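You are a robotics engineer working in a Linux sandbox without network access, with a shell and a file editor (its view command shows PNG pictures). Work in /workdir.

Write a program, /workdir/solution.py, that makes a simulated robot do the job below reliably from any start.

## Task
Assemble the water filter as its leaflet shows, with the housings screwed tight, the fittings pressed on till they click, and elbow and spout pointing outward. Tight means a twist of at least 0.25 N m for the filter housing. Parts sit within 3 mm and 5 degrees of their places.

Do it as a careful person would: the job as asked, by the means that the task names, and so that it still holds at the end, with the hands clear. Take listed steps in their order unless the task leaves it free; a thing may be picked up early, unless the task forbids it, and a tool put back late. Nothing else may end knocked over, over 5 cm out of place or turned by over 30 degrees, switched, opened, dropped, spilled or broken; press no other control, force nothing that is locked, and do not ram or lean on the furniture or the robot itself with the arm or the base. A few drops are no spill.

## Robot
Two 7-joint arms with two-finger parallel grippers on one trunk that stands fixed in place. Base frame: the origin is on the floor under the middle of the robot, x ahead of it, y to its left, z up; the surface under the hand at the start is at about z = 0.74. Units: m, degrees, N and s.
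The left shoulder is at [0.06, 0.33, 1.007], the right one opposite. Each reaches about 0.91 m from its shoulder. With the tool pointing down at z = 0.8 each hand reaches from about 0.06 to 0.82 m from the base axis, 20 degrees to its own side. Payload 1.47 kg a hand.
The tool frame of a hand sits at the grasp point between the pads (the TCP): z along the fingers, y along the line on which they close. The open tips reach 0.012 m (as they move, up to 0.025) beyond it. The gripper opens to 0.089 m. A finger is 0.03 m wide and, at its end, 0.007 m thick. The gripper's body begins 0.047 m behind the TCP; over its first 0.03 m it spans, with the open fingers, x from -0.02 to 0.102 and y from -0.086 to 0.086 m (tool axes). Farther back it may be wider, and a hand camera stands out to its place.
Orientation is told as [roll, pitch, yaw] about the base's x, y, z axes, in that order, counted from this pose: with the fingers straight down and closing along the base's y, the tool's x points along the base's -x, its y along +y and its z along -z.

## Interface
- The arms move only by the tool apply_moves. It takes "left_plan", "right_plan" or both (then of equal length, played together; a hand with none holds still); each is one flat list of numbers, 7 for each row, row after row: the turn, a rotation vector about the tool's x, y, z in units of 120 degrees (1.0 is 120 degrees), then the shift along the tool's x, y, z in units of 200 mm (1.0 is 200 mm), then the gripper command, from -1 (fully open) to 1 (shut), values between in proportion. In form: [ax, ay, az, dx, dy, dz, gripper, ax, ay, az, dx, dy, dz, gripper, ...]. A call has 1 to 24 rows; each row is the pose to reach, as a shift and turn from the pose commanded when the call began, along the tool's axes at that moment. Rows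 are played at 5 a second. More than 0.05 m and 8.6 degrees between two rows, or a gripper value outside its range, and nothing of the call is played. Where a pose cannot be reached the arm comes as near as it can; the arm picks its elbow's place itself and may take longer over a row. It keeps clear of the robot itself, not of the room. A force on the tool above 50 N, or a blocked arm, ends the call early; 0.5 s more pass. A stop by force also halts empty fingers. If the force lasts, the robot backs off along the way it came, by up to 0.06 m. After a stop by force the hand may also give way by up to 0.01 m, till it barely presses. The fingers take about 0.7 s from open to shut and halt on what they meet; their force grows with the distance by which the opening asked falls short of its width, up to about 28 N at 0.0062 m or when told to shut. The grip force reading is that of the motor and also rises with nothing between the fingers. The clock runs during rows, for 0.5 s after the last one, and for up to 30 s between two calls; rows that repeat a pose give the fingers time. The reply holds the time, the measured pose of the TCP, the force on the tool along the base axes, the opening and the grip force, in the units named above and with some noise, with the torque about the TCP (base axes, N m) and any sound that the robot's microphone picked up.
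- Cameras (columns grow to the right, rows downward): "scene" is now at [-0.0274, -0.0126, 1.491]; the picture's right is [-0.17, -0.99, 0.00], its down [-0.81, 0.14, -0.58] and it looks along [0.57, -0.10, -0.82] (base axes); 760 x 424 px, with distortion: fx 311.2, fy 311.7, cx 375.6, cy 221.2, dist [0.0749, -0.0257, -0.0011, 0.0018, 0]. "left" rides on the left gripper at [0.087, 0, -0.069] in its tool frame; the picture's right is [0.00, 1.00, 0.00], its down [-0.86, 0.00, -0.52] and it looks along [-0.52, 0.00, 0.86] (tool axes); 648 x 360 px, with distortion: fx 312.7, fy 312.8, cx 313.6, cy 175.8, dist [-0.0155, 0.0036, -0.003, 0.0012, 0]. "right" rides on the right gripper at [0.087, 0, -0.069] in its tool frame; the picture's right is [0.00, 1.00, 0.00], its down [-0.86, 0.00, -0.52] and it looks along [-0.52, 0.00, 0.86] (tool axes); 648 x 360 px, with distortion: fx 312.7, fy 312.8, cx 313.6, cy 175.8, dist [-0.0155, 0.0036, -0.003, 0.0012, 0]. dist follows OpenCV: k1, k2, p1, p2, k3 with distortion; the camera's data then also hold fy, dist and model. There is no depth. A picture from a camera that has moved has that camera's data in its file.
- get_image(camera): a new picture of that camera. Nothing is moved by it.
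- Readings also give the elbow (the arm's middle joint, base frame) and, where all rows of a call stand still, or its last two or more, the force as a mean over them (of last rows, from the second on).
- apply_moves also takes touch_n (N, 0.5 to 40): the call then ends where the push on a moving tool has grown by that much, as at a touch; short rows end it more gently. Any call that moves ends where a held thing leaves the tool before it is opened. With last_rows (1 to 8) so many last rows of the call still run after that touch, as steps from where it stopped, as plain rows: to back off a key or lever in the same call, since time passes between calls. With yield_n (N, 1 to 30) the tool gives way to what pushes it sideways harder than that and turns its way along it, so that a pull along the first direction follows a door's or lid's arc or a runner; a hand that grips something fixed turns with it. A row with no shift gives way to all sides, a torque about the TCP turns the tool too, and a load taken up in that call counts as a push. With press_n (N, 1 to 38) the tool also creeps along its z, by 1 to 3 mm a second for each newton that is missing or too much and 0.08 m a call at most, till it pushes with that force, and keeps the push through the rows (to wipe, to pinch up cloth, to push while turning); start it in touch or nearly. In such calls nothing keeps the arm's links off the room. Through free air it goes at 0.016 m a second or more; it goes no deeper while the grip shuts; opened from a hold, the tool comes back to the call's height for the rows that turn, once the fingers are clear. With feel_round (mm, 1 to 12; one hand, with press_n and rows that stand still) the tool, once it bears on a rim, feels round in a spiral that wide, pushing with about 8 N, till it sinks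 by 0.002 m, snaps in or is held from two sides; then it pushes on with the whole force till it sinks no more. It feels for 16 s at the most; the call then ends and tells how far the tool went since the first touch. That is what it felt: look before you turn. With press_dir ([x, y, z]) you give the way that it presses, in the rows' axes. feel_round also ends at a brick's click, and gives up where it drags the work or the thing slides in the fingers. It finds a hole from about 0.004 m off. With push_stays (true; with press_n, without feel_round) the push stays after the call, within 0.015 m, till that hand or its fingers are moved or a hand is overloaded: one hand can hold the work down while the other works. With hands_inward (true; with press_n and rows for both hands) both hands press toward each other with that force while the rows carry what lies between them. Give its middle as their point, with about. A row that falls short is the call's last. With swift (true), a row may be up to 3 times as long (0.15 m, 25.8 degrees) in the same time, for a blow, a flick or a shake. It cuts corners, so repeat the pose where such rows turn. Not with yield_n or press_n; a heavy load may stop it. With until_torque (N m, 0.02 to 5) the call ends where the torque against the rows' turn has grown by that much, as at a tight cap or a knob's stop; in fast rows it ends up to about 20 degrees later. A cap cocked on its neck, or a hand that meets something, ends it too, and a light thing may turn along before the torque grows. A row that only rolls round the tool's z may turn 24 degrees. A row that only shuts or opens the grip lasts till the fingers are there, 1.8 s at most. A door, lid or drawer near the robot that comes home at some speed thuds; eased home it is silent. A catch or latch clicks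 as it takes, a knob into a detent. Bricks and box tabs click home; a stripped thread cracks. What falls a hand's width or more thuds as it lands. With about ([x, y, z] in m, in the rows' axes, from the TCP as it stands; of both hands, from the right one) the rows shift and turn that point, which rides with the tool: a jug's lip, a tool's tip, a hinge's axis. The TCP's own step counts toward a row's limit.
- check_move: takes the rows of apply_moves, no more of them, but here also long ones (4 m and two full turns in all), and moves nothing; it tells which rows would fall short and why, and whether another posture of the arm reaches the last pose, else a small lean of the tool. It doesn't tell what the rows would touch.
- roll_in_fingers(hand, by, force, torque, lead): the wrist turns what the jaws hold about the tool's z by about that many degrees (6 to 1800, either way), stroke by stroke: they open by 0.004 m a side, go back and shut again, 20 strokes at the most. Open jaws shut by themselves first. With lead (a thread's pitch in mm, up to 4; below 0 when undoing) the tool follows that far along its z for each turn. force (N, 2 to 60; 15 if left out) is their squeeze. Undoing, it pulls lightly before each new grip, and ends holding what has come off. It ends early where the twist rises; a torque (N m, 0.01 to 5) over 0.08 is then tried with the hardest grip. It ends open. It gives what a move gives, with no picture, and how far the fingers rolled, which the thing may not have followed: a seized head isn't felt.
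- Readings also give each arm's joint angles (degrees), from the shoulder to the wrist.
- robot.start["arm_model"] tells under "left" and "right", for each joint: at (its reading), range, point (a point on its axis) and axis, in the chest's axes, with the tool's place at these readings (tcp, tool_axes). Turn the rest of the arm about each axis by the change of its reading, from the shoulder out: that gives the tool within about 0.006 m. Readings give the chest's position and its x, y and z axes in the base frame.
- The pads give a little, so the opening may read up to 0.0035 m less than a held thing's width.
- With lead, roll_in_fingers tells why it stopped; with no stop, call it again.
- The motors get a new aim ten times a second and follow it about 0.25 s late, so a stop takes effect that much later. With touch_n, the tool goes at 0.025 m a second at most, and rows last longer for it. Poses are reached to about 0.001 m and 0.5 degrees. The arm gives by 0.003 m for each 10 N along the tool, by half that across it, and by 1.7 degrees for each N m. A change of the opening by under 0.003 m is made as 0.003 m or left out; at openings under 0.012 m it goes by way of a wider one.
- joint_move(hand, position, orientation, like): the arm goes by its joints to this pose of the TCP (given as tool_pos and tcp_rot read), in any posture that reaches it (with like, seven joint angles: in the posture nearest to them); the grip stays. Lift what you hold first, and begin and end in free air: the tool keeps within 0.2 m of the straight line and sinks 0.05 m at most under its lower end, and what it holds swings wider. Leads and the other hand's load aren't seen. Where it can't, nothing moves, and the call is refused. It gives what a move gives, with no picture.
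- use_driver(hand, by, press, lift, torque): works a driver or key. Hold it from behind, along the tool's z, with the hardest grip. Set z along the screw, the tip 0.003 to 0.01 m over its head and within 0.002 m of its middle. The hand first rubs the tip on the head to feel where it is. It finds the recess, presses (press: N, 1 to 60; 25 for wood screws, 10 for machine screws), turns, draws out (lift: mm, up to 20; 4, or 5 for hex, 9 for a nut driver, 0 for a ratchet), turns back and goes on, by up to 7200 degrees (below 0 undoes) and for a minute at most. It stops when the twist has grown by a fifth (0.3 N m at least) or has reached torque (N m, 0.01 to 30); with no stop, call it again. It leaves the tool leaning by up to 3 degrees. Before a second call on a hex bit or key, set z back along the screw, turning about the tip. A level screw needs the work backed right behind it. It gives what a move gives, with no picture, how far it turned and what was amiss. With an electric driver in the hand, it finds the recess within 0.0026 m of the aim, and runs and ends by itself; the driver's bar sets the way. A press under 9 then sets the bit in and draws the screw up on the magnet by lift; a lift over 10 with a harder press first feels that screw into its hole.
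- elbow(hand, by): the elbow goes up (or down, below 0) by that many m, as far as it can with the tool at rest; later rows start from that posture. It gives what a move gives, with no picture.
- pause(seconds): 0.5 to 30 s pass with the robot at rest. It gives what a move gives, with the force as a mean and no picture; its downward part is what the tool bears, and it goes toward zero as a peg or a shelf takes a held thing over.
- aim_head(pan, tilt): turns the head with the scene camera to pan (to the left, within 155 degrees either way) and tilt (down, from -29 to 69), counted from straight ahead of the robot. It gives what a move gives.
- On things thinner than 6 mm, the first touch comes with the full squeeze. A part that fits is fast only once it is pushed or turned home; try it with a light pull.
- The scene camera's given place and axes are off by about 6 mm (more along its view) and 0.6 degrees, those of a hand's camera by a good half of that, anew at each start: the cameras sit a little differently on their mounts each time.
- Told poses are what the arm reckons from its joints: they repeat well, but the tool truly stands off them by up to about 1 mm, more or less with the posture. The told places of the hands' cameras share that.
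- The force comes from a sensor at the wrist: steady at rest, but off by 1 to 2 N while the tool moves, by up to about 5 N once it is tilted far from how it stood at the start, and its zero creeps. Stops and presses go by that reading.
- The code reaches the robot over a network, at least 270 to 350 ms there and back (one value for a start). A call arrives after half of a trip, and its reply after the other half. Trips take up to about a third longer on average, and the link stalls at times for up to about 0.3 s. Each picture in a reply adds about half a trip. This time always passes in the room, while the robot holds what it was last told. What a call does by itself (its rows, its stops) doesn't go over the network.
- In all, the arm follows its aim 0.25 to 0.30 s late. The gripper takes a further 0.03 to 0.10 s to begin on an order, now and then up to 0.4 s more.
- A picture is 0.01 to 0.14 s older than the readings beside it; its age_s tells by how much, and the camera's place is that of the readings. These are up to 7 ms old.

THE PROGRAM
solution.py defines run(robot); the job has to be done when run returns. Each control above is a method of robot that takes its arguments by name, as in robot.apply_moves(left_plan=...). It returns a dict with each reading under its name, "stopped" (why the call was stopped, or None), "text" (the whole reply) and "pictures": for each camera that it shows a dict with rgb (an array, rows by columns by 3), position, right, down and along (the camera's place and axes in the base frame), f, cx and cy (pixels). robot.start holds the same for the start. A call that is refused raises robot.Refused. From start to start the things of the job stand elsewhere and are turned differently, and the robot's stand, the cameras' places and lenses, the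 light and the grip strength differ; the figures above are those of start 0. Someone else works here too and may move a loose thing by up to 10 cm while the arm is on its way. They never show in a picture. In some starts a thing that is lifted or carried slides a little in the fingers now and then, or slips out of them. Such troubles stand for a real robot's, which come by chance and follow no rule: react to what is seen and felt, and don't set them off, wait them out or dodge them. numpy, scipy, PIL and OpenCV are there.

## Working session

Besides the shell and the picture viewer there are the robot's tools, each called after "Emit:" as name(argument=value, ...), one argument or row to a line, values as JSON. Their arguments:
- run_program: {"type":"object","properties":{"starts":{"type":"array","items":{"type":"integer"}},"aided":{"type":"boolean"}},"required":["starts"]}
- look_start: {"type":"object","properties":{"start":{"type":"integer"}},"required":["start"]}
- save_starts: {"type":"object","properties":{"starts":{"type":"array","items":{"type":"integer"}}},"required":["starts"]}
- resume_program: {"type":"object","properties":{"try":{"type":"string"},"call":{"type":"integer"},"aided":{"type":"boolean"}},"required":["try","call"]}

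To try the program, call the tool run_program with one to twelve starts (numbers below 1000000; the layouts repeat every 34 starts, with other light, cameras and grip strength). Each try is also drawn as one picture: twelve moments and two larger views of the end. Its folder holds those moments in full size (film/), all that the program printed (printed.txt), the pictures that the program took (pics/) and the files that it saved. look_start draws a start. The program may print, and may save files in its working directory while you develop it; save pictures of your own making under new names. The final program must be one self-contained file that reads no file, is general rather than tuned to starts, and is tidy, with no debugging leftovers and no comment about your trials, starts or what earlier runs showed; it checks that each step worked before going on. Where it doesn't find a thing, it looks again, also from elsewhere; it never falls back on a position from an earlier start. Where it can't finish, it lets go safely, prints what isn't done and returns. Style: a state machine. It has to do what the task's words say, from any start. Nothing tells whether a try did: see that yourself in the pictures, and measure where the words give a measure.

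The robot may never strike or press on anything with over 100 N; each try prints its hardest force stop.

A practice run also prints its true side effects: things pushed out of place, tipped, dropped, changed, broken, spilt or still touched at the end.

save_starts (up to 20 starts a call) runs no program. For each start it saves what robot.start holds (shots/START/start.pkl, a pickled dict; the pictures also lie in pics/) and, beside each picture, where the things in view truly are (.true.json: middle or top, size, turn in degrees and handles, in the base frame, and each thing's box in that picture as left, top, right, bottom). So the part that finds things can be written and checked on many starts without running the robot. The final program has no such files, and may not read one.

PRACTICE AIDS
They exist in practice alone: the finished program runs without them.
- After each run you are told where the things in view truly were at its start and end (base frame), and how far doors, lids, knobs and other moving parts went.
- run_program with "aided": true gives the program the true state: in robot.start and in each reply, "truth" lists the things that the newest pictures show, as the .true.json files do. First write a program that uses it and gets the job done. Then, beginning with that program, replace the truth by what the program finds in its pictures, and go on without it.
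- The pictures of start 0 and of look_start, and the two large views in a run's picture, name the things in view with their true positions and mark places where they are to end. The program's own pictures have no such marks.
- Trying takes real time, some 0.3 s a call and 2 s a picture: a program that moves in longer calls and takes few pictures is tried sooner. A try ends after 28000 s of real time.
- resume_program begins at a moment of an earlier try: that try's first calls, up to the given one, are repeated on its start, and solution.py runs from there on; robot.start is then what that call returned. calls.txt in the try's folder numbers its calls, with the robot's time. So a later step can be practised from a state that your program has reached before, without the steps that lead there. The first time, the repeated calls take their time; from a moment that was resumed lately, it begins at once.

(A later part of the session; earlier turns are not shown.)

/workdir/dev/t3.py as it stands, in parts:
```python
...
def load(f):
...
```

View /workdir/view/a.png

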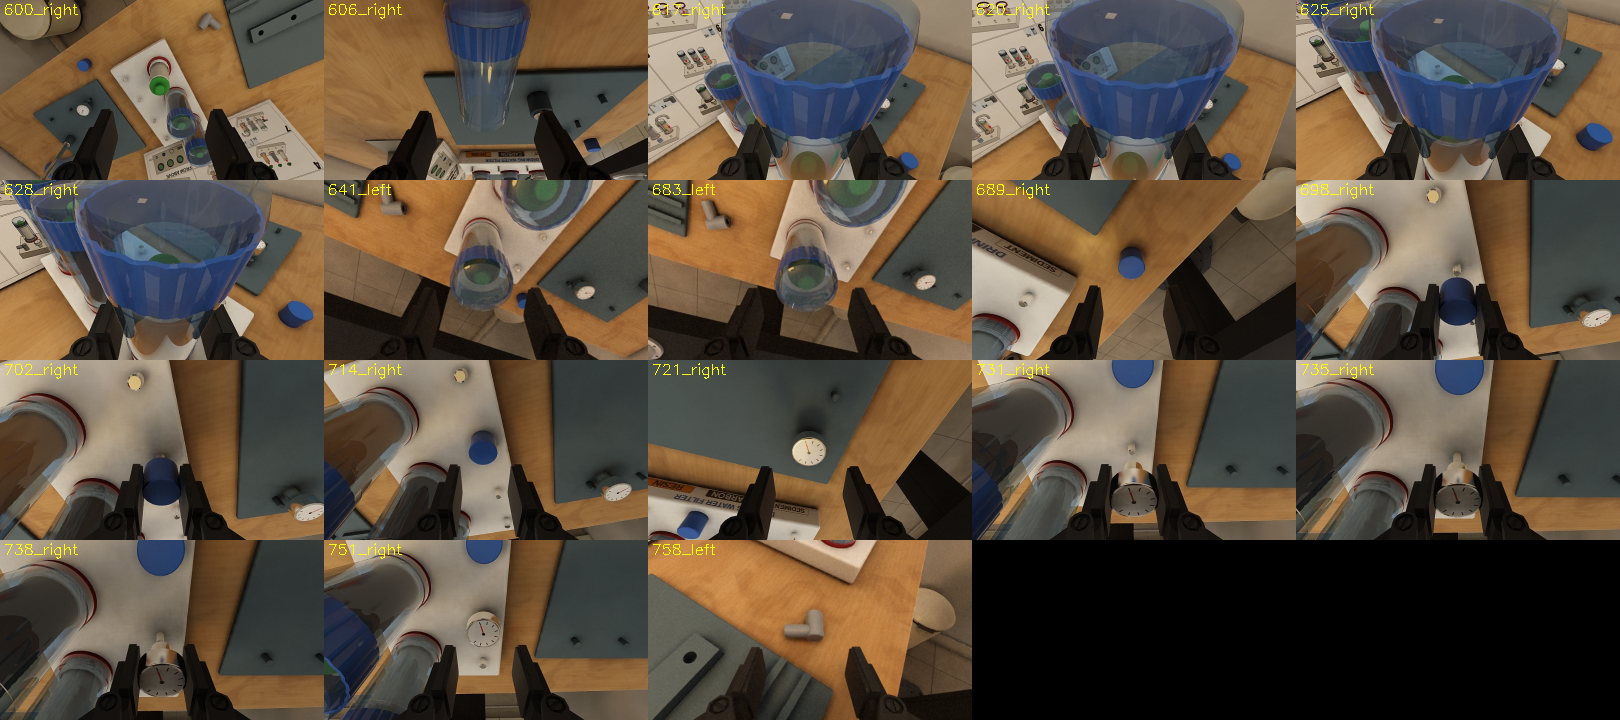

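```bash
cd /workdir; python - <<'EOF'
import glob,cv2,numpy as np
rows=[]
for s,sel in ((318,slice(-5,None)),(311,slice(-5,None)),(313,slice(-5,None)),(319,slice(-5,None)),(319,slice(-10,-5))):
    fs=sorted(glob.glob('runs/043_start%d/pics/*.png'%s),key=lambda f:int(f.split('/')[-1].split('_')[0]))
    ims=[]
    for f in fs[sel]:
        i=cv2.resize(cv2.imread(f),(389,216),interpolation=cv2.INTER_AREA); cv2.putText(i,'%d '%s+f.split('/')[-1][:-4],(3,14),0,0.5,(0,255,255),1); ims.append(i)
    rows.append(np.hstack(ims))
cv2.imwrite('view/a.png',np.vstack(rows))
EOF
for s in 318 311 313 319 312; do echo $s; tail -45 runs/043_start$s/calls.txt | awk '{printf "%s:%d:%s ", $1,$2,substr($4,1,5)}'; echo; done
```

```text
318
1453:3603:apply 1454:3604:pause 1455:3608:apply 1456:3610:apply 1457:3611:apply 1458:3613:pause 1459:3613:get_i 1460:3620:joint 1461:3621:joint 1462:3627:apply 1463:3628:apply 1464:3629:apply 1465:3630:pause 1466:3631:get_i 1467:3632:apply 1468:3636:apply 1469:3638:apply 1470:3641:apply 1471:3645:joint 1472:3649:joint 1473:3650:pause 1474:3651:get_i 1475:3652:apply 1476:3654:pause 1477:3654:get_i 1478:3656:apply 1479:3658:apply 1480:3660:pause 1481:3660:get_i 1482:3662:apply 1483:3663:pause 1484:3666:apply 1485:3684:apply 1486:3687:apply 1487:3689:apply 1488:3691:apply 1489:3692:apply 1490:3693:apply 1491:3695:apply 1492:3697:apply 1493:3698:pause 1494:3698:get_i 1495:3701:apply 1496:3702:joint 1497:3708:joint 
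311
760:1636:apply 761:1638:pause 762:1640:apply 763:1645:apply 764:1647:apply 765:1648:apply 766:1650:apply 767:1652:apply 768:1654:joint 769:1655:pause 770:1655:get_i 771:1659:joint 772:1661:pause 773:1661:get_i 774:1663:joint 775:1665:pause 776:1665:get_i 777:1669:joint 778:1672:apply 779:1673:apply 780:1675:pause 781:1675:get_i 782:1676:apply 783:1681:apply 784:1682:apply 785:1685:apply 786:1688:joint 787:1689:pause 788:1690:get_i 789:1692:apply 790:1694:apply 791:1695:pause 792:1696:get_i 793:1697:apply 794:1699:pause 795:1703:apply 796:1706:apply 797:1707:apply 798:1708:apply 799:1709:apply 800:1711:apply 801:1713:pause 802:1713:get_i 803:1717:apply 804:1721:joint 
313
657:1452:apply 658:1453:pause 659:1456:apply 660:1459:apply 661:1462:apply 662:1464:apply 663:1465:apply 664:1466:apply 665:1468:apply 666:1470:apply 667:1471:pause 668:1472:get_i 669:1495:joint 670:1497:apply 671:1499:joint 672:1500:pause 673:1501:get_i 674:1502:apply 675:1507:apply 676:1508:apply 677:1511:apply 678:1516:apply 679:1519:joint 680:1521:joint 681:1523:pause 682:1523:get_i 683:1525:apply 684:1527:apply 685:1529:pause 686:1529:get_i 687:1531:apply 688:1532:pause 689:1534:apply 690:1553:apply 691:1556:apply 692:1559:apply 693:1560:apply 694:1561:apply 695:1563:apply 696:1564:apply 697:1566:apply 698:1567:pause 699:1568:get_i 700:1570:apply 701:1572:joint 
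319
758:1835:get_i 759:1837:apply 760:1838:pause 761:1838:get_i 762:1840:apply 763:1841:pause 764:1845:apply 765:1847:apply 766:1849:apply 767:1850:pause 768:1850:get_i 769:1854:apply 770:1856:joint 771:1859:joint 772:1860:pause 773:1860:get_i 774:1862:apply 775:1866:apply 776:1868:apply 777:1871:apply 778:1873:joint 779:1876:joint 780:1878:apply 781:1879:pause 782:1880:get_i 783:1881:apply 784:1883:pause 785:1883:get_i 786:1885:apply 787:1887:apply 788:1888:pause 789:1889:get_i 790:1890:apply 791:1892:pause 792:1894:apply 793:1899:apply 794:1902:apply 795:1904:apply 796:1905:apply 797:1906:apply 798:1908:apply 799:1910:apply 800:1911:pause 801:1911:get_i 802:1915:joint 
312
674:1491:get_i 675:1492:apply 676:1495:apply 677:1496:pause 678:1496:get_i 679:1498:apply 680:1499:pause 681:1502:apply 682:1510:apply 683:1512:apply 684:1513:apply 685:1514:apply 686:1516:apply 687:1518:pause 688:1518:get_i 689:1541:joint 690:1542:apply 691:1546:joint 692:1547:pause 693:1547:get_i 694:1549:apply 695:1553:apply 696:1554:apply 697:1558:apply 698:1563:joint 699:1564:pause 700:1564:get_i 701:1566:apply 702:1569:apply 703:1570:pause 704:1570:get_i 705:1572:apply 706:1573:pause 707:1577:apply 708:1580:apply 709:1583:apply 710:1584:apply 711:1585:apply 712:1587:apply 713:1588:apply 714:1590:apply 715:1591:pause 716:1592:get_i 717:1595:apply 718:1599:joint 
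```

View /workdir/view/a.png

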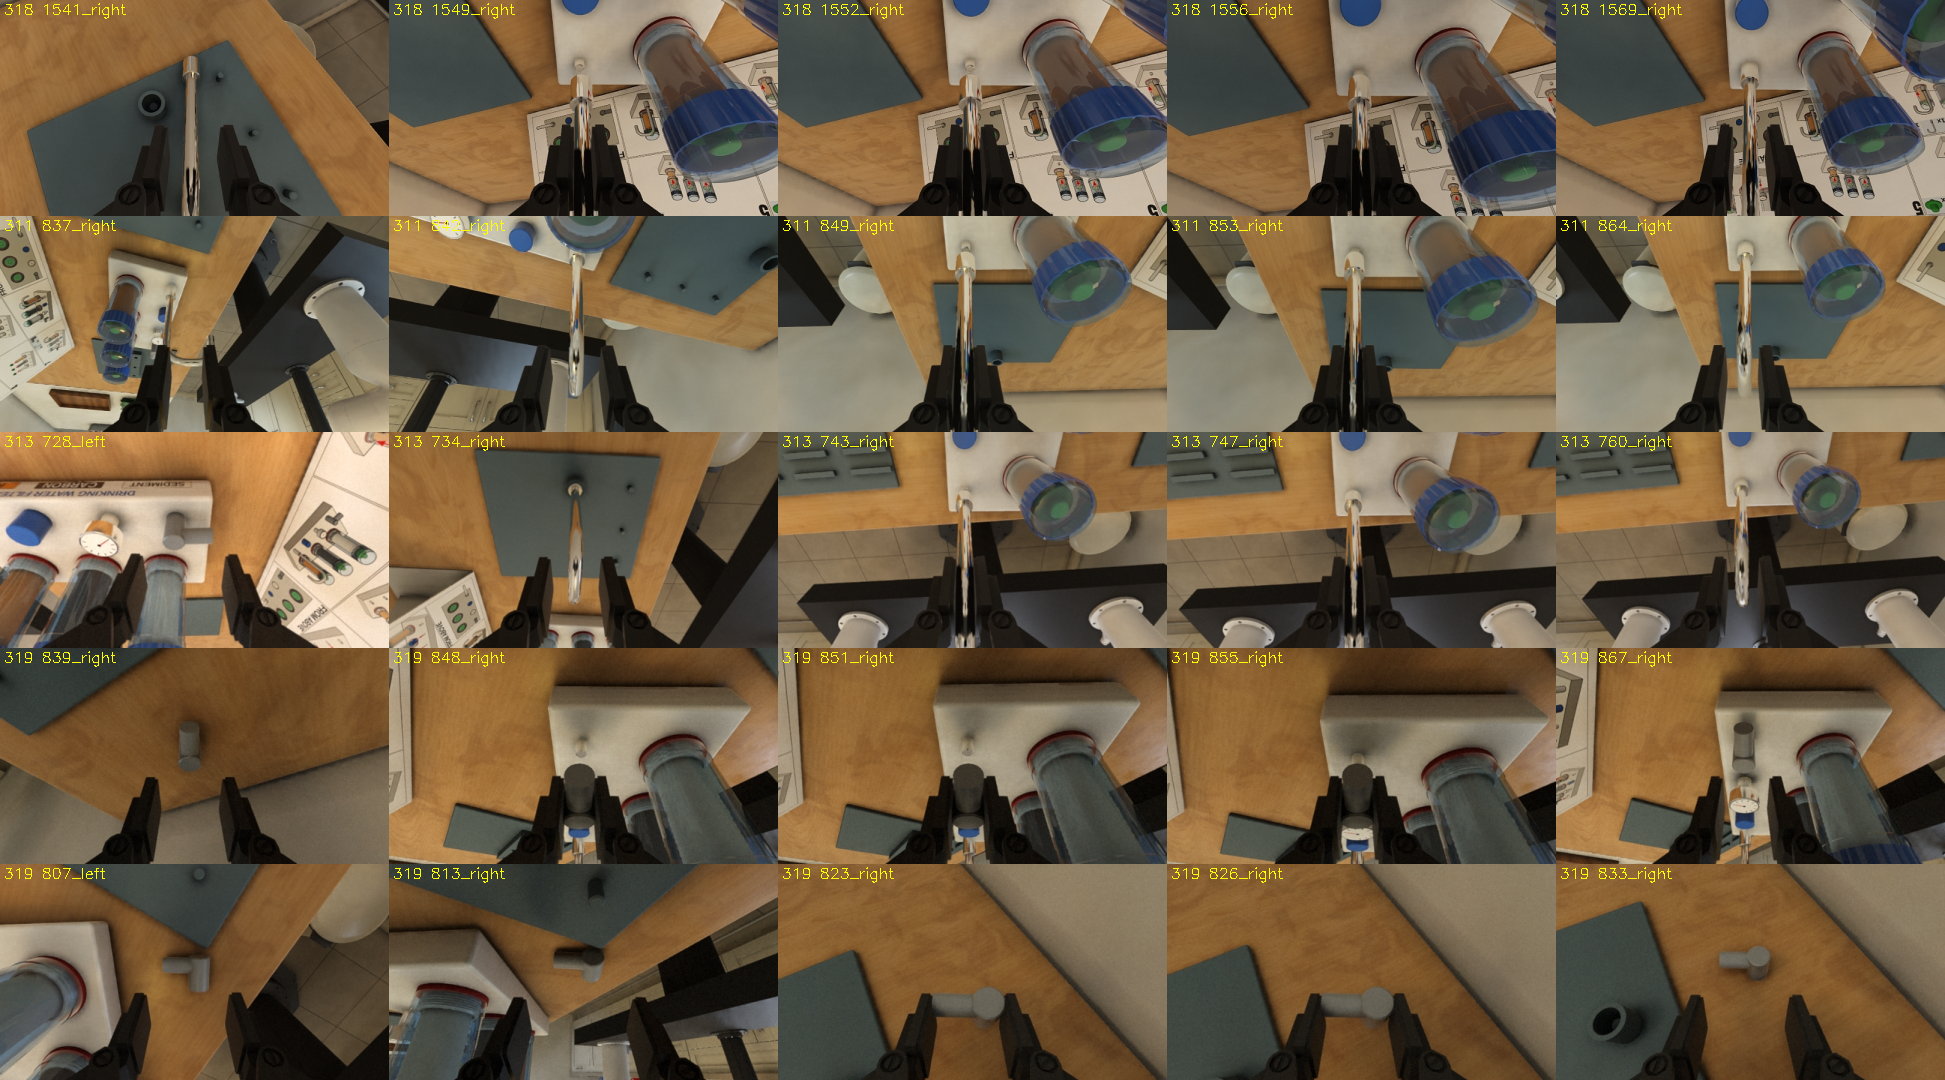

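```bash
cd /workdir; cmp solution.py runs/043_start318/solution.py && echo same-file; ls runs/043_start318/film; python - <<'EOF'
import glob,cv2,numpy as np,json
d='runs/043_start318'
fs=sorted(glob.glob(d+'/pics/*.png'),key=lambda f:int(f.split('/')[-1].split('_')[0]))
sel=[f for f in fs if 758<=int(f.split('/')[-1].split('_')[0])<=905][:20]
ims=[]
for f in sel:
    j=json.load(open(f[:-4]+'.json')); print(f.split('/')[-1],np.round(j['position'],3),np.round(j['along'],2))
    i=cv2.resize(cv2.imread(f),(389,216),interpolation=cv2.INTER_AREA); cv2.putText(i,f.split('/')[-1][:-4],(3,14),0,0.5,(0,255,255),1); ims.append(i)
while len(ims)%5: ims.append(ims[0]*0)
cv2.imwrite('view/a.png',np.vstack([np.hstack(ims[k:k+5]) for k in range(0,len(ims),5)]))
EOF
```

```text
same-file
00_0s.png
01_51s.png
02_188s.png
03_297s.png
04_578s.png
05_886s.png
06_1220s.png
07_1503s.png
08_2052s.png
09_2557s.png
10_3366s.png
11_3708s.png
758_left.png [0.496 0.23  0.908] [ 0.15 -0.47 -0.87]
797_left.png [0.601 0.034 1.117] [-0.39  0.11 -0.92]
800_left.png [0.593 0.281 1.036] [-0.37 -0.65 -0.67]
803_left.png [0.349 0.281 1.037] [ 0.37 -0.64 -0.67]
810_right.png [0.618 0.092 0.876] [-0.71  0.06 -0.7 ]
819_right.png [ 0.516 -0.147  0.944] [ 0.02  0.69 -0.72]
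825_right.png [ 0.52  -0.374  0.862] [ 0.01 -0.72 -0.69]
828_right.png [ 0.52  -0.369  0.857] [-0.   -0.76 -0.65]
836_right.png [ 0.52  -0.352  0.869] [-0.   -0.75 -0.66]
840_right.png [ 0.389 -0.035  1.11 ] [ 0.59  0.   -0.81]
843_right.png [ 0.72  -0.011  1.182] [-0.2  -0.06 -0.98]
846_right.png [ 0.635 -0.346  1.052] [ 0.    0.74 -0.67]
849_right.png [ 0.39  -0.387  1.041] [ 0.64  0.37 -0.67]
852_right.png [ 0.66  -0.543  1.041] [-0.    0.74 -0.67]
855_right.png [ 0.745 -0.253  1.17 ] [-0.2   0.05 -0.98]
859_left.png [0.503 0.249 1.1  ] [-0.15 -0.57 -0.81]
862_left.png [0.677 0.075 1.1  ] [-0.57 -0.15 -0.81]
865_left.png [ 0.439 -0.236  1.1  ] [ 0.    0.59 -0.81]
870_right.png [ 0.516 -0.432  0.921] [ 0.03 -0.27 -0.96]
880_right.png [ 0.603 -0.209  0.837] [ 0.08  0.97 -0.24]
```

View /workdir/view/a.png

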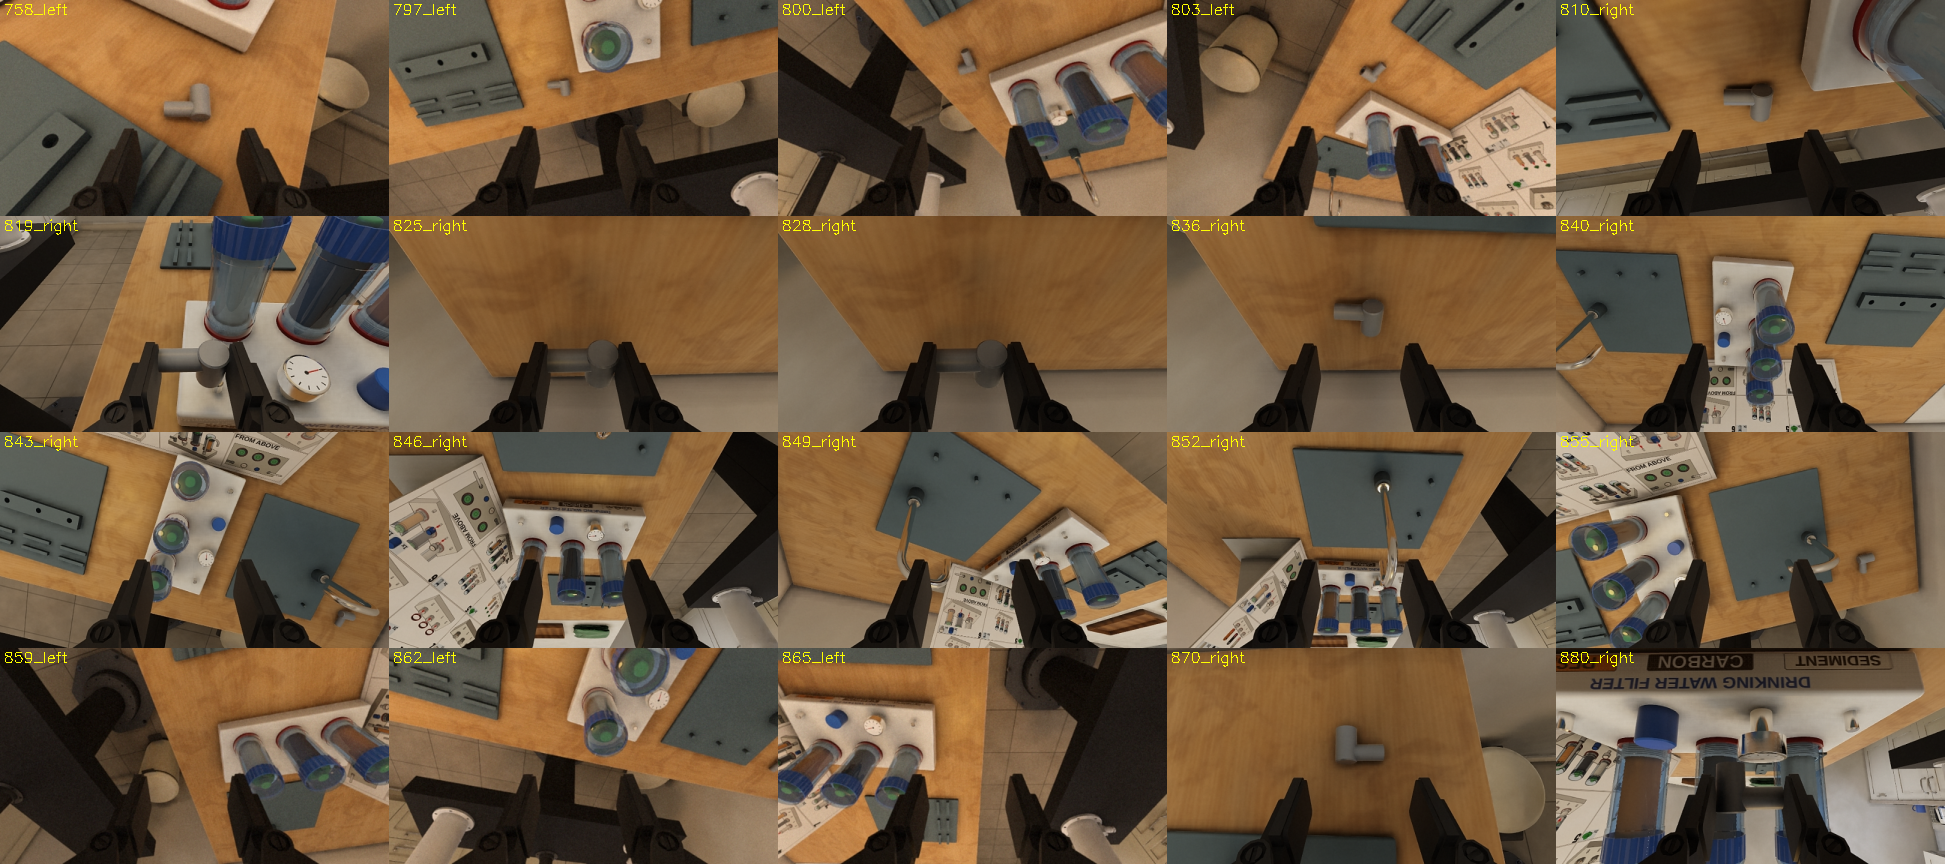

